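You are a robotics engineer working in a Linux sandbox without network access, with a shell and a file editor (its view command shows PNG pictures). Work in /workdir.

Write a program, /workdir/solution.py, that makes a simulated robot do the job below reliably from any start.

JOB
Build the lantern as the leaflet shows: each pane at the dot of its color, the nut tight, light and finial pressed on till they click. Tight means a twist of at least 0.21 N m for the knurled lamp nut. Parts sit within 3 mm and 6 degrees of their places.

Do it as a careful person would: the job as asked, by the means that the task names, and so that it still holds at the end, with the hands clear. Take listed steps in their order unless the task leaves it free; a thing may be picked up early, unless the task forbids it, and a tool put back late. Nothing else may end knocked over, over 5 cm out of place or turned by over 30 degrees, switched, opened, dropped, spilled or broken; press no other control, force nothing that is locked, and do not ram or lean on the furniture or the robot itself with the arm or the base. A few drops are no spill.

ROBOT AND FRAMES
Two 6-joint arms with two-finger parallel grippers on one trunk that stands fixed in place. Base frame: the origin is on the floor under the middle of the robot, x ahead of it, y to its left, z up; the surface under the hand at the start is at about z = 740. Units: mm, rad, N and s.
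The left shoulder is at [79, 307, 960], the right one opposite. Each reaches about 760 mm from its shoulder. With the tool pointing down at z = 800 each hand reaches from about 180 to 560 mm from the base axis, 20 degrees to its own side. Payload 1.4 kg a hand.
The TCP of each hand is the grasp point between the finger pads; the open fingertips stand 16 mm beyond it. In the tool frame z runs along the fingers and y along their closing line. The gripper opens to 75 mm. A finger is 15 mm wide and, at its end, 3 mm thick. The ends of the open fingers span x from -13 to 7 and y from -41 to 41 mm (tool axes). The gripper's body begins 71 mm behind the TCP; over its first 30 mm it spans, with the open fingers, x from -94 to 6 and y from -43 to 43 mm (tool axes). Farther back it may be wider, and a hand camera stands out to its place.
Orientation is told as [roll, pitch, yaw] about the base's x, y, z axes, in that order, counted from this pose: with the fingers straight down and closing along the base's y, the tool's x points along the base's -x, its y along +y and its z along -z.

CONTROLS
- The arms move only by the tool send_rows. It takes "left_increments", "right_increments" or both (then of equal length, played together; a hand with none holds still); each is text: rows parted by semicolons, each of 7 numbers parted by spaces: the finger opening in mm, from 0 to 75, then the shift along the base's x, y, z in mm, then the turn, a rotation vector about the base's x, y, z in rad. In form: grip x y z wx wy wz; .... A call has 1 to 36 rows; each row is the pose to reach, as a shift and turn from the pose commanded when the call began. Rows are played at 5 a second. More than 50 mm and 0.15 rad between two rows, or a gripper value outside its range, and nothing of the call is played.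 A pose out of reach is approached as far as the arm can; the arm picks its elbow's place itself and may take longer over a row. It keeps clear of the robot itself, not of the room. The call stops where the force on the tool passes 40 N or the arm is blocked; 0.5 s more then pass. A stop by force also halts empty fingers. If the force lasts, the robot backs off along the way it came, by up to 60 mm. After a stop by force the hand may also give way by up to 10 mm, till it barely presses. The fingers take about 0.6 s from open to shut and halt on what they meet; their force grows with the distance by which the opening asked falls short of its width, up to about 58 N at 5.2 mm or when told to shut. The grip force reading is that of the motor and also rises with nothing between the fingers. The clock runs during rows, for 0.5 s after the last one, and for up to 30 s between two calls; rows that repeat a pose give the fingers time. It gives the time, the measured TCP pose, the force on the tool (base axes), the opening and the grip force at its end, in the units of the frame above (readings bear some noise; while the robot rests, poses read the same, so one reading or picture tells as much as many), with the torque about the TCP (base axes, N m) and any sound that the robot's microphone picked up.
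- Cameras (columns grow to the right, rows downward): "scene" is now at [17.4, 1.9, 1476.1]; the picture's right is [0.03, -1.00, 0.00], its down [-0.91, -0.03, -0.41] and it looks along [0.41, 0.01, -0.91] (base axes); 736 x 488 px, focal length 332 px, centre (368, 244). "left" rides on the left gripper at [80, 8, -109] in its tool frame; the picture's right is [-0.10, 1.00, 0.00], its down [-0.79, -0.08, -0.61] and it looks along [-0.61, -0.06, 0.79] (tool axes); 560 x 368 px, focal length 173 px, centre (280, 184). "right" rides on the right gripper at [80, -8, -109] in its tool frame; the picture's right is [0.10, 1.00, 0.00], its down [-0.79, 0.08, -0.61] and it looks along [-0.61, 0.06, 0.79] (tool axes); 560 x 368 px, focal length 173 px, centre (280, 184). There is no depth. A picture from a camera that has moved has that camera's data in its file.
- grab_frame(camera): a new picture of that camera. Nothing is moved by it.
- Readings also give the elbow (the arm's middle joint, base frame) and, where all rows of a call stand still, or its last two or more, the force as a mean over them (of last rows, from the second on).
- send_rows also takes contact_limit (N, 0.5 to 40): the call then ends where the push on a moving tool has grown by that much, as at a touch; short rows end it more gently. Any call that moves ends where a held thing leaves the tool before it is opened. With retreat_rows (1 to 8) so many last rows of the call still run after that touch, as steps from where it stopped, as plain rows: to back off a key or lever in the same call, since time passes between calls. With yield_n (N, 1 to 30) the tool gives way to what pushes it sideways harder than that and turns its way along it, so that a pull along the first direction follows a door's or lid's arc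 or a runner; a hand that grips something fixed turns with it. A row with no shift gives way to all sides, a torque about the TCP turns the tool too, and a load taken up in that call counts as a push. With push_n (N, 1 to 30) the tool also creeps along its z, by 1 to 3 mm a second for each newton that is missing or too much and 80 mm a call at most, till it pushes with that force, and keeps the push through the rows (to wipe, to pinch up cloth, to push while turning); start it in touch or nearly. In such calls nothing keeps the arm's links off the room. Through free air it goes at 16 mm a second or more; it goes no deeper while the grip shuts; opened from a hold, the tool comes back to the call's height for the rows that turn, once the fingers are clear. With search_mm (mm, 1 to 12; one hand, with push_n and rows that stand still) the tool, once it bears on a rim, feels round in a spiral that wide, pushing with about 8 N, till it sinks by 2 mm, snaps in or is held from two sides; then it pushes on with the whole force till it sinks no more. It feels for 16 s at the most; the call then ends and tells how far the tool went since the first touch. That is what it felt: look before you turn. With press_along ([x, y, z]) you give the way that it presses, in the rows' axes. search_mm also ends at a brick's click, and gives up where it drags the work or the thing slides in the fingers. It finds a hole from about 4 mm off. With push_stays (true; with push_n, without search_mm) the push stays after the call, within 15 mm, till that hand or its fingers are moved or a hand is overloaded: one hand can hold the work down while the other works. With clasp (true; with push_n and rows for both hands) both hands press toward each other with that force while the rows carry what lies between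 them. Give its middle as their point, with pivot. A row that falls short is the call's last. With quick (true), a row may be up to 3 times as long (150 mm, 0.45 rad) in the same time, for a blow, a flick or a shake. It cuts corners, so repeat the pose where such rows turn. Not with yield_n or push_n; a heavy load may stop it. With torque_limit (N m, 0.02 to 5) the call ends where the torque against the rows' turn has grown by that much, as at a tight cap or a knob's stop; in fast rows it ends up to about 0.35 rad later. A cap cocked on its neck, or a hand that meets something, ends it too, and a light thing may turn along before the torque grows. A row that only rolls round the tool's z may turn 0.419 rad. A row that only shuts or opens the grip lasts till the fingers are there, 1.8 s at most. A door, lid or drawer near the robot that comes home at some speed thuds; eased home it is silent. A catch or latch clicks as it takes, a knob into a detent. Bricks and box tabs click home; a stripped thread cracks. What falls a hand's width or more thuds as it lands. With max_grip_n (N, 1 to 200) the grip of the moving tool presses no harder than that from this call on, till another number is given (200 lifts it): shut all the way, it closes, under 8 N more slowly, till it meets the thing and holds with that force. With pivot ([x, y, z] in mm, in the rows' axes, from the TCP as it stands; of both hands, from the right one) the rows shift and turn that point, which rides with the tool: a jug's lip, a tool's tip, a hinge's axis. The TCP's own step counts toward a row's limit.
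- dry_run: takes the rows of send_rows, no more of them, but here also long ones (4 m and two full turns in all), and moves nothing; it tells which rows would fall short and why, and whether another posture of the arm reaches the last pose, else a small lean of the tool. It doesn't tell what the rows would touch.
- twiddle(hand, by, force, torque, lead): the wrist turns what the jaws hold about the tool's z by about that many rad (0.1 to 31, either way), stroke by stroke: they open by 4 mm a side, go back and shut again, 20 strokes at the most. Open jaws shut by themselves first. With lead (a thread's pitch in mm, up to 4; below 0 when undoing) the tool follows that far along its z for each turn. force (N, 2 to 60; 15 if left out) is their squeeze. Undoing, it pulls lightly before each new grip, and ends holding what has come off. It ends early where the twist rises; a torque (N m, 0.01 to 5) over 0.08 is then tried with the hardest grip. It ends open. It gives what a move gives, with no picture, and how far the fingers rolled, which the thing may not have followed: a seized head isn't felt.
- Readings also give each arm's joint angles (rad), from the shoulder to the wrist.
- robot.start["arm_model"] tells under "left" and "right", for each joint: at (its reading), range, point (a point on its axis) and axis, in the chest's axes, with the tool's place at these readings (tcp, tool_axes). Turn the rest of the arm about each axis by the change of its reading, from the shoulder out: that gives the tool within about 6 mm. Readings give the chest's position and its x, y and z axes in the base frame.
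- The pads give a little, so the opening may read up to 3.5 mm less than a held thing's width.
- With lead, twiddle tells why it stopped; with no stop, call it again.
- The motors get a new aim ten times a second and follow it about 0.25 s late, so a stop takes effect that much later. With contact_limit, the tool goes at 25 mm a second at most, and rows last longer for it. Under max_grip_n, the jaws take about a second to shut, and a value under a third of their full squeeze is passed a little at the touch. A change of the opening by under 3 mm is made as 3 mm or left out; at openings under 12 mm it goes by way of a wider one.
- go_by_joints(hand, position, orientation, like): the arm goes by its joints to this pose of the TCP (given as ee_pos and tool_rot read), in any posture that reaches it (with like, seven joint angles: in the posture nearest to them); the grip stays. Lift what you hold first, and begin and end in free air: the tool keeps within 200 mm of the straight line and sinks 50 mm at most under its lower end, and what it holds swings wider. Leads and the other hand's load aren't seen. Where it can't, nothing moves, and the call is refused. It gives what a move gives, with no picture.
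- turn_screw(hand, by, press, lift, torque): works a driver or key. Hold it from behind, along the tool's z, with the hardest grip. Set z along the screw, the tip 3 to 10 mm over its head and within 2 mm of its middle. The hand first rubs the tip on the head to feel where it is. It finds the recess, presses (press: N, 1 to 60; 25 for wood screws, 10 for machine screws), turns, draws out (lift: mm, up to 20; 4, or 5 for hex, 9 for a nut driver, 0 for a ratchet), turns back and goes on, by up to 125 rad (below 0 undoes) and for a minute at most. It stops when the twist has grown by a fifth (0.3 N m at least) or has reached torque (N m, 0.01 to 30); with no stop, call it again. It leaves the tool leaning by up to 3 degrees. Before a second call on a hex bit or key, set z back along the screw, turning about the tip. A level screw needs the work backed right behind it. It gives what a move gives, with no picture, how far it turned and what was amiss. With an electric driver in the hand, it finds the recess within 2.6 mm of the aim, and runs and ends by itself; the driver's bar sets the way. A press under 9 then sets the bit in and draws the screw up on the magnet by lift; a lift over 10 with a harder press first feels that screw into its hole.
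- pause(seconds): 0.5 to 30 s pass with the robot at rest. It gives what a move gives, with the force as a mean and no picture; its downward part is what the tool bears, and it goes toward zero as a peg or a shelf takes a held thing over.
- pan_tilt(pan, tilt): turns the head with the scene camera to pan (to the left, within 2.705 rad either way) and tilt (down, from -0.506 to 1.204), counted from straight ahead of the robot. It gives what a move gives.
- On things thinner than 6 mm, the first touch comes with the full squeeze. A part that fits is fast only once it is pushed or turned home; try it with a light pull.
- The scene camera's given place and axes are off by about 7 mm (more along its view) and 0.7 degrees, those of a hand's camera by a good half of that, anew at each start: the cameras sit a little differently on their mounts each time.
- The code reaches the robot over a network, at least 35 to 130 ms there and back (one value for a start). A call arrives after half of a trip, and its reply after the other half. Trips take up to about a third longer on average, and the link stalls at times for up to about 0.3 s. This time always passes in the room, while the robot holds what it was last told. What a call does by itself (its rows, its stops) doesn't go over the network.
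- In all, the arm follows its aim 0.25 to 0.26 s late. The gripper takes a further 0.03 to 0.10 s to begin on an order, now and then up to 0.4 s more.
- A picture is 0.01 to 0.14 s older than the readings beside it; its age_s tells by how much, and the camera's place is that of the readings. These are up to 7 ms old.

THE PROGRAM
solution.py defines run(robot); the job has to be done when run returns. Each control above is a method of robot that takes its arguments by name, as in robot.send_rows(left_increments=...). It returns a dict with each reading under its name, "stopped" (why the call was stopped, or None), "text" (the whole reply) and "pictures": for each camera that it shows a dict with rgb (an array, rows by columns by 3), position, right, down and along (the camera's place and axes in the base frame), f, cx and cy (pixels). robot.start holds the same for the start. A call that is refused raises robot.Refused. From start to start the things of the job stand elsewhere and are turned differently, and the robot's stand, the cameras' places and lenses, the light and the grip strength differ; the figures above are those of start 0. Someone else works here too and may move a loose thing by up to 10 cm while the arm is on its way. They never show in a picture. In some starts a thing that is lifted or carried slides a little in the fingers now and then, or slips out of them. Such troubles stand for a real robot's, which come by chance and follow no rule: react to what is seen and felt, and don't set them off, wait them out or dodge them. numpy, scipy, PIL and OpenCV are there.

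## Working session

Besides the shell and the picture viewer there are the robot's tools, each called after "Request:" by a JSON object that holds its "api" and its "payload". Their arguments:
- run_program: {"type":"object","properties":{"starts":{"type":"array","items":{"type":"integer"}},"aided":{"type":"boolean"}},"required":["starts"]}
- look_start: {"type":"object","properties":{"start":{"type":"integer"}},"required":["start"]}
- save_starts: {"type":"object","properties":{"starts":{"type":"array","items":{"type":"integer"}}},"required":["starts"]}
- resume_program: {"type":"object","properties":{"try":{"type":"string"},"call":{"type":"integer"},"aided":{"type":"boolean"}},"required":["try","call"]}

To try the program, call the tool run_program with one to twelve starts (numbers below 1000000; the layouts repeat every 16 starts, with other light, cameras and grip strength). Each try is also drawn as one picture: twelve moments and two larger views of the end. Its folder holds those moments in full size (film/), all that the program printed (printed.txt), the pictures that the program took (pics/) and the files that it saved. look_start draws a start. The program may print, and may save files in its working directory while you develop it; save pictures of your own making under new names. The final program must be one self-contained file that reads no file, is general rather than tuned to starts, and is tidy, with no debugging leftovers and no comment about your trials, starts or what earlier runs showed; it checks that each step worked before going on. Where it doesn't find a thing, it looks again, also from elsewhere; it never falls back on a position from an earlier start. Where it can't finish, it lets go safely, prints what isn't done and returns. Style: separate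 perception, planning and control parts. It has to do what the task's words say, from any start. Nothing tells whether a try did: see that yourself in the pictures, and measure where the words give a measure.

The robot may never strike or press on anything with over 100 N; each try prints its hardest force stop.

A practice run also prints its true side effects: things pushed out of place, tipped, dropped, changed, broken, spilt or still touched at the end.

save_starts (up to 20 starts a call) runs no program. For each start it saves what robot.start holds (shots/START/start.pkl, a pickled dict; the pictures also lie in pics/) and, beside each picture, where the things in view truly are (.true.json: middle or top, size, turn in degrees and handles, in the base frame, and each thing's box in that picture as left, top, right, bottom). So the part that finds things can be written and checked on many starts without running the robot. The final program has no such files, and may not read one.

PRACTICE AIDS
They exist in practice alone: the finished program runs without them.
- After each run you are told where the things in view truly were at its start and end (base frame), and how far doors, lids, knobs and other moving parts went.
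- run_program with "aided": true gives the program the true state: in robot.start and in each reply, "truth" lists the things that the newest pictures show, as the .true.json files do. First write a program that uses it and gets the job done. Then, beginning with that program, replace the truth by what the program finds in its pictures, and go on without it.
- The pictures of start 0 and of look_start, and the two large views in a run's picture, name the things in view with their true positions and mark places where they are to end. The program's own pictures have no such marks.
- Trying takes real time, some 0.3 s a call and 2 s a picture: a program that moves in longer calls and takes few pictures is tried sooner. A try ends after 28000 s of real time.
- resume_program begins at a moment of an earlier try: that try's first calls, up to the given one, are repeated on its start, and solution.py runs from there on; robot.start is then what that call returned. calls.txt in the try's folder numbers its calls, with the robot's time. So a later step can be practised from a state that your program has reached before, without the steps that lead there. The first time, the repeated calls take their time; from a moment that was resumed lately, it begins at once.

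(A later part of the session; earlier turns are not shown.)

```bash
cd /workdir; cat dev/p5b_find.py dev/p7_control.py dev/p9_job.py
```

```text
# =============================================================================
# Perception, part 3: finding things anywhere on the table.
# =============================================================================

def table_grid(spacing, low=(150, -620), high=(760, 540)):
    return np.array([(x, y, TABLE) for x in np.arange(low[0], high[0], spacing)
                     for y in np.arange(low[1], high[1], spacing)])


def ramp(values, low, high):
    return np.clip((values - low) / (high - low), 0, 1)


class Colours:
    """A view's pixels by colour, told from the colour of the bare table."""

    def __init__(self, view):
        logs = np.log(cv2.GaussianBlur(view.rgb.astype(np.float32), (0, 0), 0.7) + 8)
        tints = np.dstack([logs[..., 0] - logs[..., 1], logs[..., 2] - logs[..., 1], logs[..., 1]])
        local = apply(inverse(view.pose), table_grid(12, (220, -400), (600, 400)))
        local = local[~view.blocked(local)]
        if len(local) > 20:
            samples = view.sample(tints, view.pixels(local))
            samples = samples[samples[:, 0] <= np.percentile(samples[:, 0], 50)]
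            tints -= np.median(samples, axis=0)
        self.tints = tints[..., :2]
        red, blue, bright = np.moveaxis(tints, -1, 0)
        vivid = np.hypot(red, blue)
        grey = ramp(red + 0.5 * blue, 0.04, 0.11) * ramp(-vivid, -0.3, -0.22)
        self.maps = {"warm": ramp(red - 0.6 * blue, 0.2, 0.38) * ramp(-red, -0.9, -0.7),
                     "teal": ramp(-red, 0.25, 0.55) * ramp(blue, -0.15, 0.0),
                     "pale": grey,
                     "vivid": ramp(vivid, 0.16, 0.3)}
        self.bare = (vivid < 0.07) & (bright > -1.0)
        self.table = self._table_top()

    def _table_top(self):
        _, labels, sizes, _ = cv2.connectedComponentsWithStats(
            cv2.erode(self.bare.astype(np.uint8), np.ones((7, 7), np.uint8)))
        wide = np.flatnonzero(sizes[1:, cv2.CC_STAT_AREA] > 600) + 1
        mask = np.zeros(labels.shape, np.uint8)
        if len(wide):
            cv2.fillConvexPoly(mask, cv2.convexHull(cv2.findNonZero(np.isin(labels, wide).astype(np.uint8))), 1)
        return cv2.dilate(mask, np.ones((7, 7), np.uint8)).astype(np.float32)


def silhouette(view, things, blockers=()):
    """A mask of the pixels that these things cover."""
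    mask = np.zeros(view.rgb.shape[:2], np.uint8)
    back = inverse(view.pose)
    for shape, in_camera in [(thing.shape, back @ thing.pose) for thing in things] + [b[:2] for b in blockers]:
        for hull in shape.hulls:
            local = apply(in_camera, hull)
            ahead, behind = local[local[:, 2] > 10], local[local[:, 2] <= 10][:, None]
            if len(ahead):
                cuts = ahead + (behind - ahead) * (ahead[:, 2:] - 10) / (ahead - behind)[..., 2:]
                corners = (8 * view.pixels(np.vstack([ahead, *cuts]))).astype(np.int32)
                cv2.fillConvexPoly(mask, cv2.convexHull(corners), 1, shift=3)
    return mask


def grown(mask, pixels):
    return cv2.dilate(mask, cv2.getStructuringElement(cv2.MORPH_ELLIPSE, (2 * pixels + 1,) * 2))


def explained(view, things):
    """The pixels that are off the table, or show one of these things or the robot's hands."""
    return (grown(silhouette(view, things, view.blockers), 2) > 0) | (view.colours.table == 0)


def patches(view, kind, things, points):
    """Which points lie by an unexplained patch of this kind's colour."""
    colour = (view.colours.maps[LOOKS[kind][0]] > 0.5) & ~explained(view, things)
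    patch = grown(cv2.erode(colour.astype(np.uint8), np.ones((3, 3), np.uint8)), 7).astype(np.float32)
    return (view.sample(patch, view.project(points)) > 0.5) & ~view.blocked(apply(inverse(view.pose), points))


def overlap(view, group, colour, known):
    """How well (0 to 1) the group's silhouette matches a patch of its colour, where nothing else is known."""
    mask = silhouette(view, group)
    about = grown(mask, int(np.clip(math.sqrt(mask.sum()) / 4, 3, 10))) - mask
    inside, about = (mask > 0) & ~known, (about > 0) & ~known
    return float(colour[inside].sum() / (0.8 * inside.sum() + 0.2 * mask.sum() + colour[about].sum() + 1))


def proposals(view, colour, known, group, rest, period, count):
    """The places and turns on the table at which the group would best cover a patch of its colour."""
    shape = group[0].shape
    inner = np.vstack([apply(inverse(group[0].pose) @ thing.pose, thing.shape.inner[:24 if thing is group[0] else 4])
                       for thing in group])
    probes = np.vstack([inner, shape.middle + (inner - shape.middle) * np.clip(1 + 35 / shape.radius, 1.6, 2.6)])
    spots = table_grid(np.clip(shape.radius / 4, 4, 16))
    spots = spots[view.inside(view.project(spots), 0) & (apply(inverse(view.pose), spots)[:, 2] > 30)]
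    near = grown(colour * ~known, 2 if shape.radius < 40 else 20)
    spots = spots[(view.sample(view.colours.table, view.project(spots)) > 0.5)
                  & (view.sample(near, view.project(spots + UP * apply(rest, shape.middle)[2])) > 0.5)]
    if not len(spots):
        return []
    layers = np.dstack([colour * ~known, ~known]).astype(np.float32)
    layers[[0, -1]] = layers[:, [0, -1]] = 0
    yaws = np.arange(0, max(period, 1), 30 if shape.radius < 30 else 12) * DEG
    merits, chosen = [], []
    for yaw in yaws:
        found = view.sample(layers, view.project(spots[:, None] + apply(upright((0, 0, 0), yaw) @ rest, probes)))
        inside, outside = (part.mean(axis=1) for part in np.split(found, 2, axis=1))
        merits.append(inside[:, 0] / (0.7 * inside[:, 1] + 0.3) - 0.6 * outside[:, 0] / (0.7 * outside[:, 1] + 0.3))
    merits = np.array(merits)
    while len(chosen) < count and merits.max() > 0.25:
        turn, spot = np.unravel_index(merits.argmax(), merits.shape)
        chosen.append(upright(spots[spot], yaws[turn]) @ rest)
        alike = np.abs(wrap(yaws - yaws[turn], max(period, 1) * DEG)) < (20 if shape.radius > 30 else 40) * DEG
        merits[np.ix_(alike, np.linalg.norm(spots - spots[spot], axis=1) < min(1.5 * shape.radius, 35))] = 0
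    return chosen


Find = collections.namedtuple("Find", "score pose")


def search(view, group, things, rests, count=6):
    """Where on the table the view shows the group, best first; things are those already known."""
    radius = group[0].shape.radius
    colour = view.colours.maps[LOOKS[group[0].kind][0]]
    known, finds = explained(view, things), []
    for rest, period in rests:
        for pose in proposals(view, colour, known, group, rest, period, count):
            copies, about = moved(group, things, pose @ inverse(group[0].pose))
            motion, fit = locate([view], copies, about, np.clip(radius / 4, 6, 24),
                                 (period > 0) * 16 * DEG, (4, 4, 3, 0.01, 0.01, 0.1))
            match = overlap(view, moved(copies, [], motion)[0], colour, known)
            finds.append(Find(fit.quality(prior=8) * match, levelled(motion, pose) @ pose))
    return sorted(finds, key=lambda find: -find.score)


def levelled(motion, pose):
    """The part of a motion of something at pose that keeps it on the table."""
    end = (motion @ pose)[:3, 3]
    return turned_about(frame((*(end - pose[:3, 3])[:2], 0)), end, UP * rotation_vector(motion)[2])


def find_leaflet(view):
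    """The pose at which the leaflet's border best has card inside and bare table outside."""
    def border(inset):
        foot = [(0.5 * inset, y, 0.86 * inset) for y in np.linspace(-190, 190, 10)]
        return np.array(foot + [(0.5 * up, side * (210 - inset), 0.86 * up) for side in (-1, 1) for up in (20, 50, 80)])

    spots = table_grid(8, (450, -350), (800, 350))
    card, bare = view.colours.maps["pale"], view.colours.bare.astype(np.float32)
    best = Find(-1.0, None)
    for yaw in np.arange(-40, 41, 2.5) * DEG:
        inside, outside = (view.project(spots[:, None] + apply(upright((0, 0, 0), yaw), border(k))) for k in (9, -9))
        merits = (view.sample(card, inside) * view.sample(bare, outside)).mean(axis=1)
        if merits.max() > best.score:
            best = Find(merits.max(), upright(spots[merits.argmax()], yaw))
    return best.pose


def shows(view, points, things):
    """Which points the view has a free sight of."""
    return ~view.blocked(apply(inverse(view.pose), points)) & ~hidden_by(things, points, view.pose[:3, 3])


def hue_of(views, points, things):
    """The hue (rad) of the most vivid of these points, over the views that show them."""
    tints = np.vstack([view.sample(view.colours.tints, view.project(points[shows(view, points, things)])) for view in views])
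    vivid = np.linalg.norm(tints, axis=1)
    return azimuth(tints[vivid >= np.median(vivid)].mean(axis=0)) if len(tints) else np.nan


def dot_hues(views, base, things):
    patch = at_height(regular_polygon(2.0, 6), 1.0)
    return np.array([hue_of(views, apply(base.pose, patch + heading(k * 60 * DEG) * DOT_RING), things) for k in range(6)])


def pane_hues(views, panes, things):
    sheet = np.array([(x, 0, z) for x in range(-22, 23, 4) for z in range(58, 93, 4)], float)
    return np.array([hue_of(views, apply(pane.pose, sheet), [thing for thing in things if thing is not pane])
                     for pane in panes])


def match_hues(first, second):
    """For each of the first hues its partner among the second, and by how much the next best pairing is worse."""
    misses = np.nan_to_num(wrap(first[:, None] - second) ** 2)
    orders = np.array(list(itertools.permutations(range(len(second)))))
    costs = misses[np.arange(len(first)), orders].sum(axis=1)
    return orders[costs.argmin()], np.sort(costs)[1] - costs.min()


# =============================================================================
# Control, part 1: the link to the robot, and the arms.
# =============================================================================

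class Trouble(Exception):
    """A step did not go as planned."""


class Link:
    """Passes calls to the robot and keeps its latest readings."""

    MOST_ROWS = 36

    def __init__(self, robot):
        self.robot, self.readings = robot, robot.start
        self.clicks = 0

    def call(self, control, **arguments):
        try:
            self.readings = getattr(self.robot, control)(**arguments)
        except self.robot.Refused as refusal:
            raise Trouble(f"{control} was refused: {refusal}") from refusal
        self.clicks += any(line.startswith("heard") and ("snap" in line or "click" in line)
                           for line in self.readings["text"].splitlines())
        return self.readings

    def picture(self, camera):
        return View(self.robot.grab_frame(camera=camera)["pictures"][camera])

    def play(self, tracks, **options):
        """Play each arm's rows of grip and joint angles, as steps from its present pose; tells whether a limit ended it."""
        count, widest = max(map(len, tracks.values())), 0.149 * (3 if options.get("quick") else 1)
        tracks = {arm: track[np.minimum(np.arange(count), len(track) - 1)] for arm, track in tracks.items()}
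        poses = {arm: np.concatenate([[arm.read_pose], arm.model.linkage.chain(track[:, 1:])[0]])
                 for arm, track in tracks.items()}
        done = 0
        while done < count:
            steps = {arm: increments(poses[arm][done:done + self.MOST_ROWS + 1], widest) for arm in tracks}
            taken, texts = min(map(len, steps.values())), {}
            for arm, track in tracks.items():
                rows = np.c_[track[done:done + taken, 0], steps[arm][:taken]]
                texts[arm.name + "_increments"] = ";".join(" ".join(f"{value:.4f}" for value in row) for row in rows)
                arm.grip = rows[-1, 0]
            reply = self.call("send_rows", **texts, **options)
            done += taken
            for arm in tracks:
                if arm.load and not arm.holds:
                    raise Trouble(f"the {arm.load.kind} has left the {arm.name} hand")
            if reply["stopped"] and ("torque_limit" in options or "search_mm" in options):
                return True
            if reply["stopped"] or "out of reach" in reply["text"]:
                raise Trouble(f"an arm was held up: {reply['stopped'] or 'out of reach'}")
        return False


def increments(poses, widest):
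    """Steps from the first pose to the others, for as long as their turns differ by less than widest."""
    steps = [np.zeros(6)]
    for pose in poses[1:]:
        step = difference(pose, poses[0])
        if length(step[3:] - steps[-1][3:]) > math.pi:
            step[3:] -= 2 * math.pi * unit(step[3:])
        if len(steps) > 1 and length(step[3:] - steps[-1][3:]) > widest:
            break
        steps.append(step)
    return np.array(steps[1:])


class Arm:
    """One arm. Poses are true ones as far as they are known; joint angles are as the motors read them."""

    LEAD = np.array([10, 14, 14, 26, 16, 16]) * 1e-3
    STIFFNESS = np.array([400.0, 500.0, 400.0, 65.0, 50.0, 50.0])
    DRAG = 3.0
    CREEP = 3.2

    def __init__(self, link, name):
        self.link, self.name, self.side = link, name, SIDES[name]
        self.model = Calibration(self.side, link.readings["chest position"])
        self.grip = min(self.gap, Hand.OPEN)
        self.load, self.in_tool, self.width = None, None, 0.0
        self.drift = np.eye(4)
        self.told_mount = inverse(self.read_pose) @ View(link.readings["pictures"][name]).told

    def reading(self, key):
        return self.link.readings[f"{self.name}_{key}"]

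    @property
    def read_pose(self):
        return frame(self.reading("ee_pos"), Rotation.from_euler("xyz", self.reading("tool_rot")).as_matrix() @ TOOL_DOWN)

    @property
    def angles(self):
        return self.model.linkage.joints(self.read_pose)[0]

    @property
    def pose(self):
        return self.model.tool(self.angles)

    @property
    def gap(self):
        return float(self.reading("finger_gap"))

    @property
    def holds(self):
        return self.gap > self.width - min(6.0, 0.7 * self.width)

    @property
    def carried(self):
        return (self.load.shape, self.in_tool) if self.load else None

    @property
    def load_pose(self):
        """The held part's pose, put right by the drift that the latest pictures showed."""
        return self.drift @ self.pose @ self.in_tool

    @property
    def upward_force(self):
        return float(self.link.readings.get(self.name + "_mean force", self.reading("wrist_force"))[2])

    def picture(self):
        view = self.link.picture(self.name)
        view.angles = self.model.linkage.joints(view.told @ inverse(self.told_mount))[0]
        view.tool = self.model.tool(view.angles)
        view.pose = view.tool @ self.model.mount()
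        view.blockers = [(Hand.shape(self.side, round(self.gap)), inverse(self.model.mount()), 1.5)]
        return view

    def track(self, rows, grip=None):
        return np.c_[np.full(len(rows), np.clip(self.grip if grip is None else grip, 0, Hand.OPEN)), rows]

    def send(self, rows, grip=None, **options):
        return self.link.play({self: self.track(rows, grip)}, **options)

    def still(self, count):
        return np.tile(self.angles, (count, 1))

    def paced(self, path, speed):
        """Rows that follow a finely sampled path of joint angles at speed (mm/s), easing in and out."""
        poses = self.model.linkage.chain(path)[0]
        steps = np.array([difference(b, a) for a, b in zip(poses, poses[1:])])
        turns = np.maximum(np.linalg.norm(steps[:, 3:], axis=1), np.abs(np.diff(path, axis=0)).max(axis=1))
        progress = np.r_[0, np.cumsum(np.maximum(np.linalg.norm(steps[:, :3], axis=1) * 5 / speed, turns / 0.135) + 1e-9)]
        pace = np.ones(math.ceil(progress[-1]))
        if len(pace) > 2:
            pace = np.r_[0.4, pace[1:], 0.6, 0.25]
        marks = np.cumsum(pace) / pace.sum() * progress[-1]
        return np.column_stack([np.interp(marks, progress, joint) for joint in path.T])

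    def rows(self, legs, speed, land=False):
        """Rows along the legs. To land is to end from above, each joint always from the same side,
        so that its friction repeats and the next step can make up for it."""
        there = legs[-1][-1]
        way, ending = np.zeros(6), [0.0]
        if land:
            way = self.model.joints(shifted(self.model.tool(there), UP * 8))[0] - there
            way, ending = np.copysign(np.maximum(np.abs(way), self.LEAD), way + 1e-3), [1, 1, 0.6, 0.25, 0, 0, 0]
        legs = legs[:-1] + [legs[-1] + np.linspace(0, 1, len(legs[-1]))[:, None] * way]
        return np.vstack([self.paced(leg, speed) for leg in legs] + [there + np.outer(ending, way)])

    def line_to(self, target):
        path, margin = self.model.joints(straight_line(self.pose, target))
        if margin[1:].min() < min(0.0, margin[0]):
            raise Trouble(f"the {self.name} arm cannot go straight there")
        return [path]

    def rise(self, height, grip=None, speed=90.0, **options):
        """Go straight up, as far as the arm reaches; first set the grip, if one is given."""
        path, margin = self.model.joints(column(self.pose, height, 5))
        path = np.vstack([path[:1], path[:np.argmin(np.r_[margin, -1] > min(0.02, margin[0] - 0.005))]])
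        self.send(np.vstack([self.still(2 * (grip is not None)), self.rows([path], speed)]), grip, **options)

    def come_down(self, target, speed=100.0):
        self.send(self.rows(self.line_to(target), speed, land=True))

    def settle(self, target, point, tolerance, tries=6):
        """Come down again and again till a point of the tool is that near its place, seen from above."""
        for attempt in range(tries):
            self.come_down(nudged(self.pose, difference(target, self.pose) * (1.0 if attempt < 2 else 0.6)))
            miss = apply(self.pose, point) - apply(target, point)
            note('   settle', miss)
            if length(miss[:2]) < tolerance * (1 + attempt / tries) and abs(miss[2]) < 1.5:
                break

    def _downward(self):
        """The change of the joints for each mm that the tool goes down."""
        here, below = self.model.joints(np.array([self.pose, shifted(self.pose, -UP * 10)]))[0]
        return (below - here) / 10

    def pushing(self, force):
        """Options with which the tool creeps truly downward till it pushes with that force."""
        way = self.model.linkage.chain(self.angles + self._downward())[0][:3, 3] - self.read_pose[:3, 3]
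        return {"push_n": force, "press_along": unit(way).round(4).tolist()}

    def sink(self, depth, force=3.0):
        """Go down by about depth, or till something is in the way."""
        bottom = self.pose[2, 3] - depth
        while (left := self.pose[2, 3] - bottom) > 2:
            before, count = self.pose[2, 3], int(np.clip(left / self.CREEP, 1, 16))
            self.send(self.still(count), **self.pushing(force))
            if before - self.pose[2, 3] < 0.6 * count * self.CREEP:
                break

    def press(self, depth, force, step=2.0):
        """Press straight down in small steps till it clicks, or up to that depth or force; tells whether it clicked.

        The wrist is softer than the other joints, so a mere step down would also push sideways.
        The aim is therefore skewed in step with the force.
        """
        bottom, met, clicks = self.pose[2, 3] - depth, 0.0, self.link.clicks
        for _ in range(45):
            tool, axes, points = self.model.linkage.chain(self.angles)
            levers = np.cross(axes, tool[:3, 3] - points)[:, 2]
            give, down = -levers * 1e-3 / self.STIFFNESS, self._downward()
            grown = max(self.upward_force - self.DRAG, 0.0) - met
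            met += grown
            note('   press', self.pose[2, 3] - bottom, brief(self))
            if self.pose[2, 3] <= bottom or met >= force or self.link.clicks > clicks:
                break
            self.send(np.tile(self.angles + down * step + (give + down * (levers @ give)) * grown, (3, 1)))
        return self.link.clicks > clicks


# =============================================================================
# The job.
# =============================================================================

class Job:
    """Builds the lantern step by step, and gets over what goes wrong on the way."""

    PATIENCE = 6

    def __init__(self, robot):
        self.link = Link(robot)
        self.world = World([Arm(self.link, name) for name in SIDES])
        self.mover = Mover(self.link, self.world)
        self.scout = Scout(self.link, self.world, self.mover)
        self.fitter = Fitter(self.link, self.world, self.mover)
        self.steps, self.nut_tight = [], False
        self.move = NO_MOVE

    def prepare(self):
        self.steps = leaflet_steps(self.scout.survey())
        self.world.places += [place for places in self.steps for place in places]

    def build(self):
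        for places in self.steps:
            self.persist(lambda: self.fill(places))
            if places[0].kind == "nut":
                self.persist(lambda: self.tighten(places))
            print(f"done: {places[0].kind}")

    def persist(self, work):
        """Do a piece of work; after a trouble, draw back and go on from how things then stand."""
        for attempt in range(self.PATIENCE):
            try:
                if attempt:
                    self.draw_back()
                return work()
            except Trouble as trouble:
                note('TROUBLE', trouble)
                checkpoint(self, 'trouble')
                print(f"trouble: {trouble}")
        raise Trouble("too many troubles at one step")

    def draw_back(self):
        """Lift the working hand clear, find what got lost, and put down what is still held."""
        world, arm = self.world, self.move.arm
        if arm:
            if arm.load and not arm.holds:
                arm.load.pose, arm.load.sure, arm.load = arm.load_pose, False, None
            clear = self.move.place.pose[2, 3] + self.move.place.entry + 25 - arm.load_pose[2, 3] if arm.load else 0.0
            arm.rise(max(HOVER, min(clear, 200.0)), None if arm.load else min(arm.gap + 16, Hand.OPEN))
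        for thing in world.standing():
            if not thing.sure and thing.kind != "finial":
                self.scout.look_again(thing)
        if arm and arm.load:
            self.put_aside(arm)

    def put_aside(self, arm):
        """Set the held part in a rack or on the table, to take it anew."""
        world, thing = self.world, arm.load
        racks = [place for place in world.places
                 if place.kind == thing.kind and place.carrier.kind in RACKS and world.is_free(place)]
        for place in racks + table_places(world, thing, arm.pose[:3, 3]):
            tool = Reach(world, arm, thing, place.pose, place.entry + 25, [self.move.grip]).best(0)[1]
            if tool is not None:
                self.move = self.move._replace(place=place, spin=inverse(place.pose) @ tool @ inverse(self.move.grip.pose))
                return self.fitter.put(self.move)
        raise Trouble(f"there is no room to put the {thing.kind} down")

    def fill(self, places):
        world = self.world
        for _ in range(4 * len(places)):
            wanted = [place for place in places if not world.is_filled(place)]
            if not wanted:
                return
            things = [thing for thing in world.of_kind(places[0].kind)
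                      if not (thing.place in places and world.is_filled(thing.place))]
            astray = [thing for thing in things if thing.place in places]
            if self.move.aim in wanted and self.move.thing.place is self.move.place is not self.move.aim:
                things, wanted = [self.move.thing], [self.move.aim]
            elif astray:
                things = astray[:1]
            wanted = [place for place in wanted if any(thing.dot == place.dot and (thing.place is place or world.is_free(place))
                                                       for thing in things)]
            for thing in things:
                if not thing.sure:
                    self.scout.look_again(thing)
            spare = [place for place in world.places if place.kind == places[0].kind and world.is_free(place)]
            move = plan_move(world, things, wanted, spare) if wanted else NO_MOVE
            if move is NO_MOVE:
                raise Trouble(f"no hand can bring a {places[0].kind} to its place")
            note('MOVE', move.thing.kind, move.arm.name, move.cost, 'tilt', lean_of(move.grip.pose @ frame(turn=(math.pi, 0, 0))) / DEG,
                 'from', move.thing.pose[:3, 3], 'to', move.place.pose[:3, 3], 'stage' * (move.place is not move.aim), 'clock', self.link.readings.get('clock'))
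            checkpoint(self)
            self.move = move
            self.fitter.pick(move)
            self.fitter.put(move)
        raise Trouble(f"the {places[0].kind} does not get to its place")

    def tighten(self, places):
        self.fill(places)
        checkpoint(self)
        screwer = Screwer(self.world, self.mover, self.world.of_kind("nut")[0])
        self.move = NO_MOVE._replace(arm=screwer.arm)
        screwer.screw_home()
        self.nut_tight = True

    def finish(self):
        """Let go of whatever is held, take the hands away, and say what is not done."""
        for ending in (self.let_go, self.mover.rest):
            try:
                ending()
            except Trouble as trouble:
                print(f"trouble: {trouble}")
        undone = [place.kind for places in self.steps for place in places if not self.world.is_filled(place)]
        undone += ["tightening the nut"] * (not self.nut_tight) if self.steps else ["everything"]
        print("not done: " + ", ".join(undone) if undone else "the lantern is built")

    def let_go(self):
        for arm in self.world.arms:
            if arm.load:
                arm.sink(arm.load_pose[2, 3] - TABLE)
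                arm.load = None
                arm.rise(2 * HOVER, arm.gap + 16)


def run(robot):
    job = Job(robot)
    try:
        job.prepare()
        job.build()
    except Trouble as trouble:
        print(f"stopped: {trouble}")
    job.finish()
```

```bash
cd /workdir; cat dev/p8_skills.py
```

```text
# =============================================================================
# Control, part 2: moving both arms, and looking about.
# =============================================================================

class Mover:
    """Takes the arms from one free pose to another."""

    SPEED = 235.0

    def __init__(self, link, world):
        self.link, self.world = link, world

    def try_go(self, goals, grips=None, landing=None):
        """Move one or both arms to their goals, at the same time where they can; tells whether there was a way."""
        grips = {arm: (grips or {}).get(arm, arm.grip) for arm in goals}
        gaps = {arm: arm.gap if arm.load else grips[arm] for arm in goals}
        routes = plan_routes(self.world, goals, gaps)
        if routes is None:
            return False
        rows = {arm: np.vstack([arm.still(2 * (arm.gap > gaps[arm] + 16)), arm.rows(legs, self.SPEED, arm is landing)])
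                for arm, legs in routes.items()}
        if len(rows) == 2:
            second = list(rows)[1]
            delay = least_delay(*(arm_balls(arm, rows[arm], gaps[arm], arm.carried) for arm in rows))
            rows[second] = np.vstack([second.still(delay), rows[second]])
        note('  go', [(arm.name, len(routes[arm]), len(rows[arm])) for arm in rows])
        for arm in rows:
            arm.drift = np.eye(4)
        self.link.play({arm: arm.track(rows[arm], grips[arm]) for arm in rows})
        return True

    def go(self, arm, tool, grip=None, work=None, spots=()):
        """Move an arm; tells whether the other one has gone to one of the spots meanwhile.

        work are the poses that the arm will need next: it lands, and the other arm makes room for them.
        """
        other, landing = self.world.other(arm), None if work is None else arm
        grips = {} if grip is None else {arm: grip}
        for spot in itertools.islice(spots, 3):
            if self.try_go({arm: tool} if np.allclose(spot, other.pose) else {other: spot, arm: tool}, grips, landing):
                return True
        needs = arm_balls(arm, arm.model.joints(np.array([tool] if work is None else work))[0], Hand.OPEN, arm.carried)
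        in_the_way = distances_between(needs, arm_balls(other, other.angles, other.gap, other.carried)).min() < 20
        if (in_the_way or not self.try_go({arm: tool}, grips, landing)) \
                and not self.try_go({other: rest_pose(other), arm: tool}, grips, landing):
            self.rest()
            if not self.try_go({arm: tool}, grips, landing):
                raise Trouble(f"there is no free way for the {arm.name} arm")
        return False

    def rest(self):
        """Take both arms out of the head camera's way."""
        away = [arm for arm in self.world.arms if length((arm.pose - rest_pose(arm))[:3, 3]) > 30]
        if away and not self.try_go({arm: rest_pose(arm) for arm in away}):
            raise Trouble("there is no free way to the rest poses")


class Scout:
    """Finds out where things are."""

    FOUND = {"pane rack": 0.2}
    SHOWS = 0.35

    def __init__(self, link, world, mover):
        self.link, self.world, self.mover = link, world, mover
        self.head_error = np.eye(4)
        self.views = []

    def survey(self):
        """Find the kit, and calibrate both arms on its base."""
        world = self.world
        for arm in world.arms:
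            fit = fit_mount(View(self.link.readings["pictures"][arm.name]), arm.side, arm.gap)
            arm.model.set_mount(fit.values, fit.covariance)
            note('mount', arm.name, fit.quality(), fit.values[:3])
        world.things.append(Thing("unseen", np.eye(4)))
        self.mover.rest()
        world.things.pop()
        groups = {kind: as_delivered(kind) for kind in LOOKS if kind not in ("post", "pane")}
        world.places += [thing.place for group in groups.values() for thing in group[1:]]
        base = groups["base"][0]
        self.find_base(base)
        world.things.append(Thing("leaflet", find_leaflet(self.views[0])))
        missing = [group for group in list(groups.values())[1:] if not self.identify(self.views[0], group, 1)]
        close = [view for arm in world.arms for view in self.calibrate(arm, base)]
        world.of_kind("stand")[0].pose = frame(np.mean([arm.model.root_shift for arm in world.arms], axis=0))
        for group in missing:
            self.look_for(group, rests=1)
        self.match_panes(base, close[::3])
        return base

    def overview(self, pan=0.0):
        self.mover.rest()
        self.link.call("pan_tilt", pan=pan, tilt=1.15)
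        view = self.link.picture("scene")
        view.pose = self.head_error @ view.pose
        return view

    def find_base(self, base):
        """Find the base with the head camera, and by its size put that camera's height right."""
        for pan in (0.0, 0.5, -0.5):
            view = self.overview(pan)
            if self.identify(view, [base], 1):
                motion, _ = locate([view], [base], [], 2.0, spread=(4, 4, 15, 0.01, 0.01, 0.03))
                self.head_error = frame(-UP * ((motion @ base.pose)[2, 3] - base.pose[2, 3]))
                view.pose, base.pose = self.head_error @ view.pose, levelled(motion, base.pose) @ base.pose
                return self.keep(view)
        raise Trouble("the base is nowhere to be seen")

    def keep(self, view):
        self.views.append(view)
        seen = shows(view, SPOTS, self.world.standing())
        self.world.bare[seen] |= view.sample(view.colours.bare.astype(np.float32), view.project(SPOTS[seen])) > 0.5

    def calibrate(self, arm, base):
        """Look at the base in several postures, to learn where the arm truly is; gives the views."""
        views = []
        for _ in range(3):
            for tools in calibration_spots(arm, base):
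                if len(tools) and self.world.room(arm, arm.model.joints(tools[0])[0], Hand.OPEN, others=World.NOBODY) > 20:
                    self.mover.go(arm, tools[0])
                    view = arm.picture()
                    seen, quality = sight(view, base, self.world.standing(), (9 if len(views) < 2 else 4) * DEG)
                    miss = length((view.pose @ seen - base.pose)[:3, 3])
                    note('cal', arm.name, quality, difference(view.pose @ seen, base.pose))
                    if quality > 0.45 and miss < (70 if len(views) < 2 else 25):
                        arm.model.learn(view.angles, seen, base.pose)
                        view.pose = base.pose @ inverse(seen)
                        views.append(view)
            if len(views) >= 7:
                return views
            self.look_again(base)
        raise Trouble(f"the {arm.name} camera does not see the base well enough")

    def match_panes(self, base, views):
        """Note for each pane the dot of its colour."""
        world = self.world
        panes, dots = world.of_kind("pane"), dot_hues(views, base, world.standing())
        group, views = world.group(panes[0]), []
        for attempt in range(4):
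            view = self.look_at(panes[2 + attempt].middle + UP * 50) if attempt else self.views[0]
            if view and set_right(view, group, world.standing())[1] > 0.25:
                views.append(view)
                order, lead = match_hues(pane_hues(views, panes, world.standing()), dots)
                note('hues', pane_hues(views, panes, world.standing()) / DEG, dots / DEG, order, lead)
                if lead > 0.2:
                    break
        if not views:
            raise Trouble("the colours of the panes cannot be seen")
        for pane, dot in zip(panes, order):
            pane.dot = dot

    def look_at(self, point):
        """A close picture of a point by the nearer free hand, or None."""
        for arm in sorted(self.world.arms, key=lambda arm: length(point - arm.model.linkage.root)):
            for tool in itertools.islice(look_spots(self.world, arm, point), 0 if arm.load else 3):
                if self.mover.try_go({arm: tool}) or self.mover.try_go({self.world.other(arm): rest_pose(self.world.other(arm)), arm: tool}):
                    return arm.picture()
        return None

    def identify(self, view, group, rests=None):
        """Search one view for a group of things on the table, and note where it is; tells whether it was found."""
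        world, thing = self.world, group[0]
        finds = search(view, group, world.standing(group), LOOKS[thing.kind][1][:rests])
        note('search', thing.kind, [round(find.score, 2) for find in finds[:4]], finds[0].pose[:3, 3] if finds else '')
        if not finds or finds[0].score < self.FOUND.get(thing.kind, 0.3):
            return False
        move_all(group, finds[0].pose @ inverse(thing.pose))
        world.things += [member for member in group if member not in world.things]
        thing.place, thing.seated = None, False
        thing.sure = thing.kind not in ("finial", "post") or view.focal < 250
        return True

    def find_in_place(self, view, thing):
        """Check whether a part that got lost has dropped into a place near by."""
        world = self.world
        for place in world.places:
            if place.kind == thing.kind and world.is_free(place) and length((place.pose - thing.pose)[:2, 3]) < 30:
                landmarks, others = world.group(place.carrier), world.standing([thing])
                if set_right(view, landmarks, others)[1] > self.SHOWS:
                    pose, quality = fit_seated([view], Thing(thing.kind, place.pose), others, place.entry + 2)
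                    note('in place?', quality, (pose - place.pose)[:3, 3])
                    if quality > 0.45:
                        thing.pose, thing.place, thing.sure = pose, place, True
                        thing.seated = pose[2, 3] - place.pose[2, 3] < 2
                        return True
        return False

    def look_again(self, thing):
        """Find a part or a fixture that is not where it was believed to be."""
        thing.place, self.views = None, []
        self.look_for(self.world.group(thing), thing.middle)

    def look_for(self, group, near=None, rests=None):
        """Search the table for a group of things, first where it is likeliest."""
        world, thing = self.world, group[0]
        chance = np.ones(len(SPOTS)) if near is None else 0.003 + np.exp(-((SPOTS - near)[:, :2] ** 2).sum(axis=1) / 90 ** 2)
        chance *= world.clearance(SPOTS + UP * 5, group) > 5
        neighbours, taken = cdist(SPOTS, SPOTS) < 110, len(self.views)
        for index in range(taken + 14):
            if index >= taken:
                point = SPOTS[np.argmax((neighbours @ chance) * (chance > 0.1 * chance.max()) + chance)]
                from_head = near is not None and index == (0 if thing.shape.radius > 70 else 2)
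                view = self.overview() if from_head else self.look_at(point)
                chance[np.linalg.norm(SPOTS - point, axis=1) < 50] *= 1.0 if from_head else 0.1
                if view is None:
                    continue
                self.keep(view)
            view = self.views[min(index, len(self.views) - 1)]
            if near is not None and self.find_in_place(view, thing) or self.identify(view, group, rests):
                if thing.sure or near is None:
                    return
                chance = 0.003 + np.exp(-((SPOTS - thing.middle)[:, :2] ** 2).sum(axis=1) / 40 ** 2)
                continue
            things, points = world.standing(group), SPOTS + UP * 5
            from_afar = np.linalg.norm(points - view.pose[:3, 3], axis=1) > 330
            chance *= np.where(patches(view, thing.kind, things, points), np.where(from_afar, 30.0, 0.3),
                               np.where(shows(view, points, things), 0.02, 1.0))
        raise Trouble(f"the {thing.kind} is nowhere to be seen")


# =============================================================================
# Control, part 3: fitting parts. While one hand works, the other one's camera watches from the side.
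# =============================================================================

class Fitter:
    """Picks parts and sets them in their places."""

    SHOWS = 0.3
    PRESS = 26.0

    def __init__(self, link, world, mover):
        self.link, self.world, self.mover = link, world, mover
        self.watched = False

    @staticmethod
    def lose(thing):
        thing.sure = False
        raise Trouble(f"the {thing.kind} is not where it was")

    def aim(self, arm, thing, radius):
        """Look at a thing from the hand above it, and put its pose and the arm's drift right."""
        view, things, group = arm.picture(), self.world.standing(), self.world.group(thing)
        view.pose = arm.drift @ view.pose
        round_one = len(group) == 1 and lean_of(thing.pose) < 0.3 and HANDLING[thing.kind].turns > 6
        turn = 0.0 if round_one else min(0.4 * radius / group[0].shape.radius, 0.25)
        dump('aim', self.world, arm, [view], thing=thing, radius=radius)
        motion, fit = locate([view], group, things, radius, turn, (3, 3, 2, 0.004, 0.004, 0.08))
        note('aim', thing.kind, fit.quality(), fit.counts, difference(motion @ thing.pose, thing.pose))
        if fit.quality() < self.SHOWS:
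            self.lose(group[0])
        level = levelled(motion, group[0].pose)
        move_all(group, level)
        arm.drift, view.pose = level @ inverse(motion) @ arm.drift, level @ inverse(motion) @ view.pose
        if len(group) > 1:
            motion, fit = locate([view], [thing], things, 2.0, spread=(1, 1, 0.5, 0.015, 0.015, 0.03))
            note('  own', fit.quality(), fit.counts, difference(motion @ thing.pose, thing.pose))
            if fit.quality() < 0.7 * self.SHOWS:
                self.lose(thing)
            thing.pose = motion @ thing.pose

    def pick(self, move):
        arm, thing, grip = move.arm, move.thing, move.grip
        lift = lift_for(thing)
        self.mover.go(arm, shifted(move.tool, UP * HOVER), opening(grip), column(move.tool, lift, 50))
        grasp = inverse(thing.pose) @ move.tool
        for radius, height in ((14.0, 9.0), (4.0, 0.0)):
            self.aim(arm, thing, radius)
            arm.come_down(shifted(inverse(arm.drift) @ thing.pose @ grasp, UP * height))
        miss = apply(inverse(arm.drift @ arm.pose) @ thing.pose @ grasp, Hand.PINCH) - Hand.PINCH
        arm.send(arm.still(2), 0, max_grip_n=HANDLING[thing.kind].squeeze)
        note('shut', miss, brief(arm))
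        if not max(1.2, grip.width - 5) < arm.gap < grip.width + 3:
            arm.rise(HOVER, opening(grip))
            self.lose(thing)
        arm.load, arm.width, arm.in_tool = thing, arm.gap, shifted(inverse(grip.pose), miss * (1, 0, 1))
        thing.place, thing.seated = None, False
        arm.rise(lift)

    def put(self, move):
        """Carry the held part to its place, set it in and let go."""
        arm, thing, place, other = move.arm, move.thing, move.place, self.world.other(move.arm)
        tool = place.pose @ move.spin @ inverse(arm.in_tool)
        spots = watch_spots(self.world, arm, tool, place) if place.carrier else ()
        self.watched = self.mover.go(arm, shifted(tool, UP * (place.entry + 15)), None, column(tool, place.entry + 25, 50), spots)
        if place.carrier:
            self.watched = self.watched or any(self.mover.try_go({other: spot}) for spot in itertools.islice(spots, 6))
            clicked = self.insert(move)
        else:
            arm.sink(25)
        arm.load = None
        thing.pose = place.pose @ move.spin
        thing.place, thing.sure = (place, True) if place.carrier else (None, False)
        arm.rise(HOVER, arm.gap + 16)
        if place.carrier:
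            self.check_seat(arm, thing, clicked)

    def pictures(self, arm):
        views = [arm.picture()]
        if self.watched:
            views.append(self.world.other(arm).picture())
            views[1].blockers.append((Hand.shape(arm.side, round(arm.gap)), inverse(views[1].pose) @ views[0].tool, 2.0))
        return views

    def measure(self, move, slide=2.5):
        """See how the held part stands to its fixture, and put both and the arm's drift right."""
        arm, landmarks, views = move.arm, self.world.group(move.place.carrier), self.pictures(move.arm)
        dump('measure', self.world, arm, views, landmarks=landmarks, slide=slide)
        for slide in (slide, 14.0):
            seen = fit_load(views, move.thing.kind, arm.in_tool, arm.model.mount(), landmarks, self.world.standing(), slide)
            note('  measure', seen.part, seen.marks, 'slid', difference(seen.slid @ landmarks[0].pose, landmarks[0].pose)[[0, 1, 5]],
                 'dG', difference(seen.in_tool, arm.in_tool), 'drift', difference(seen.tool, views[0].tool)[:3])
            if seen.marks < 0.8 * self.SHOWS:
                self.lose(landmarks[0])
            if seen.part > self.SHOWS:
                move_all(landmarks, levelled(seen.slid, landmarks[0].pose))
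                arm.in_tool, arm.drift = seen.in_tool, seen.tool @ inverse(views[0].tool)
                return
        raise Trouble(f"the {move.thing.kind} has shifted in the hand")

    @staticmethod
    def offset(move):
        """How far the held part's tip is from where it is to end."""
        return apply(move.arm.load_pose, move.place.tip) - apply(move.place.pose, move.place.tip)

    def align(self, move, height, tries=4):
        """Bring the held part to that height above its place, till its tip is seen to be over it."""
        arm, tolerance = move.arm, HANDLING[move.thing.kind].tolerance
        for attempt in range(tries):
            goal = shifted(move.place.pose @ move.spin, UP * height)
            arm.settle(inverse(arm.drift) @ goal @ inverse(arm.in_tool), apply(arm.in_tool, move.place.tip), 0.8 * tolerance)
            self.measure(move)
            miss = self.offset(move) - UP * height
            note('align', miss, difference(arm.load_pose, goal)[3:] / DEG)
            if length(miss[:2]) < tolerance * (1 + attempt / tries) and abs(miss[2]) < 2:
                break

    def insert(self, move):
        """Lower the held part into its place, and press it home if it is one that clicks; tells whether it did."""
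        arm, place, snap = move.arm, move.place, HANDLING[move.thing.kind].snap
        enough = min(place.gates[-1] - 3, snap + 8)
        gate = place.entry
        self.measure(move, 6.0)
        for attempt in range(5):
            self.align(move, gate + 3.5)
            for feel in (False, True):
                if feel:
                    arm.send(arm.still(3), search_mm=3, **arm.pushing(5))
                    note('felt', self.offset(move), brief(arm))
                arm.sink(self.offset(move)[2] + (-snap if snap else 2))
                note('sank', self.offset(move), brief(arm))
                if self.offset(move)[2] > enough:
                    self.measure(move)
                height = self.offset(move)[2]
                if height <= enough:
                    return snap > 0 and arm.press(height + 5, self.PRESS)
                gate = min((gate for gate in place.gates if gate > height - 3), default=place.entry)
                note('blocked', self.offset(move), gate)
                if height < gate - 3 or (move.thing.kind == "roof" and gate == place.gates[-1]):
                    break
            arm.rise(gate + 8 - height, speed=50)
        raise Trouble(f"the {move.thing.kind} does not go in")

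    def check_seat(self, arm, thing, clicked):
        """See whether a part that was let go sits in its place."""
        things, landmarks = self.world.standing(), self.world.group(thing)
        landmarks.remove(thing)
        views = self.pictures(arm)
        dump('seat', self.world, arm, views, thing=thing, landmarks=landmarks)
        views = [view for view in views if set_right(view, landmarks, things)[1] > 0.8 * self.SHOWS]
        if not views:
            self.lose(landmarks[0])
        pose, quality = fit_seated(views, thing, things)
        note('seat', thing.kind, clicked, len(views), quality, difference(pose, thing.pose))
        thing.seated = clicked or (quality > 0.7 * self.SHOWS and pose[2, 3] - thing.pose[2, 3] < 2)
        if not thing.seated:
            thing.pose = pose
            if quality <= 0.7 * self.SHOWS:
                self.lose(thing)
            raise Trouble(f"the {thing.kind} is not home")


class Screwer:
    """Turns the nut down its thread stroke by stroke, and tightens it. Headings are those of the tool about the rod."""

    GAP = 48.0
    SNUG, TIGHT = 0.15, 0.3

    def __init__(self, world, mover, nut):
        self.world, self.mover, self.nut = world, mover, nut
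        self.strokes = plan_strokes(world, nut)
        if self.strokes is None:
            raise Trouble("no hand can turn the nut")
        self.arm, self.start, self.heading = self.strokes.arm, self.strokes.high - 0.2, self.strokes.door
        self.bias = np.zeros(3)
        note('strokes', self.arm.name, np.array(self.strokes[2:]) / DEG)

    def tool_at(self, angle, lift=0.0):
        return inverse(self.arm.drift) @ upright(self.nut.pose[:3, 3] + UP * lift, angle) @ self.strokes.grip

    def arc(self, first, last, step, lift=0.0):
        count = max(1, math.ceil(abs(last - first) / step))
        return np.array([self.tool_at(angle, lift) for angle in np.linspace(first, last, count + 1)[1:]])

    def swing(self, tools, bias=0.0):
        """Open the fingers and go quickly round the rod."""
        tools[:, :3, 3] += np.linspace(0, 2, len(tools)).clip(0, 1)[:, None] * bias
        rows = self.arm.model.joints(tools)[0]
        self.arm.send(np.vstack([self.arm.still(1), rows, rows[-1]]), self.GAP, quick=True)

    def look(self):
        """Put the arm's drift and the nut's height right."""
        arm, nut, things = self.arm, self.nut, self.world.standing()
        view, landmarks = arm.picture(), self.world.group(nut)
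        view.pose = arm.drift @ view.pose
        dump('screw', self.world, arm, [view], landmarks=landmarks)
        motion, quality = set_right(view, landmarks, things)
        if quality < Fitter.SHOWS:
            Fitter.lose(landmarks[0])
        arm.drift = motion @ arm.drift
        nut.pose = shifted(nut.pose, UP * 0.5 * (fit_seated([view], nut, things, 1.1)[0] - nut.pose)[2, 3])
        note('  look', quality, 'nut', nut.pose[2, 3] - BASE_TOP, 'drift', difference(arm.drift @ arm.pose, arm.pose))

    def wind_up(self):
        """Go a little past the start of the stroke and come forward to it, till the nut is seen between the pads."""
        high = self.strokes.high
        for attempt in range(4):
            learning = attempt == 0 and self.heading < self.start - 2
            self.swing(np.concatenate([self.arc(self.heading, high, 0.36, 3.0), [self.tool_at(high, 3.0)],
                                       self.arc(high, self.start, 0.07)]), self.bias * learning)
            self.heading = self.start
            self.look()
            miss = apply(self.tool_at(self.start), Hand.PINCH) - apply(self.arm.pose, Hand.PINCH)
            note('  swung', miss)
            self.bias += 0.8 * miss * learning
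            if length(miss[:2]) < 2 and abs(miss[2]) < 1.3:
                break

    def stroke(self, snug):
        """Grip the nut and turn it, pressing a little; tells whether the twist ended it."""
        arm, tool = self.arm, self.arm.pose
        before = arm.reading("ft_torque")
        rows = arm.model.joints(self.arc(self.start, self.strokes.low, 0.06 if snug else 0.14))[0][:32]
        stopped = arm.send(np.vstack([arm.still(1), rows]), 0, max_grip_n=58, **arm.pushing(8 if snug else 3),
                           torque_limit=self.TIGHT if snug else self.SNUG)
        self.heading += wrap(difference(arm.pose, tool)[5] + 2) - 2
        note('stroke', snug, stopped, (self.start - self.heading) / DEG, before, brief(arm))
        if arm.gap < HANDLING["nut"].width - 5:
            Fitter.lose(self.nut)
        return stopped

    def screw_home(self):
        arm, nut, door = self.arm, self.nut, self.strokes.door
        arm.drift = np.eye(4)
        sweep = self.arc(self.strokes.low - 0.1, self.strokes.high, 0.4)
        self.mover.go(arm, self.tool_at(door, HOVER), self.GAP, np.concatenate([sweep, [self.tool_at(door, HOVER)]]))
        self.look()
        arm.come_down(self.tool_at(door, 3.0))
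        seat, snug, tight, run = BASE_TOP + NUT_SEAT, False, False, 0.0
        while not tight and run < THREAD_START - NUT_SEAT + 4 * PITCH:
            self.wind_up()
            stopped = self.stroke(snug)
            advance = PITCH * (self.start - self.heading) / (2 * math.pi)
            run += max(advance, 0.2)
            nut.pose[2, 3] = max(seat, nut.pose[2, 3] - advance)
            tight = snug and stopped and nut.pose[2, 3] < seat + 1.5
            snug = stopped or (snug and nut.pose[2, 3] < seat + 0.5)
        self.swing(self.arc(self.heading, door, 0.36, 3.0))
        arm.rise(HOVER)
        if not tight:
            raise Trouble("the nut does not come tight")
```

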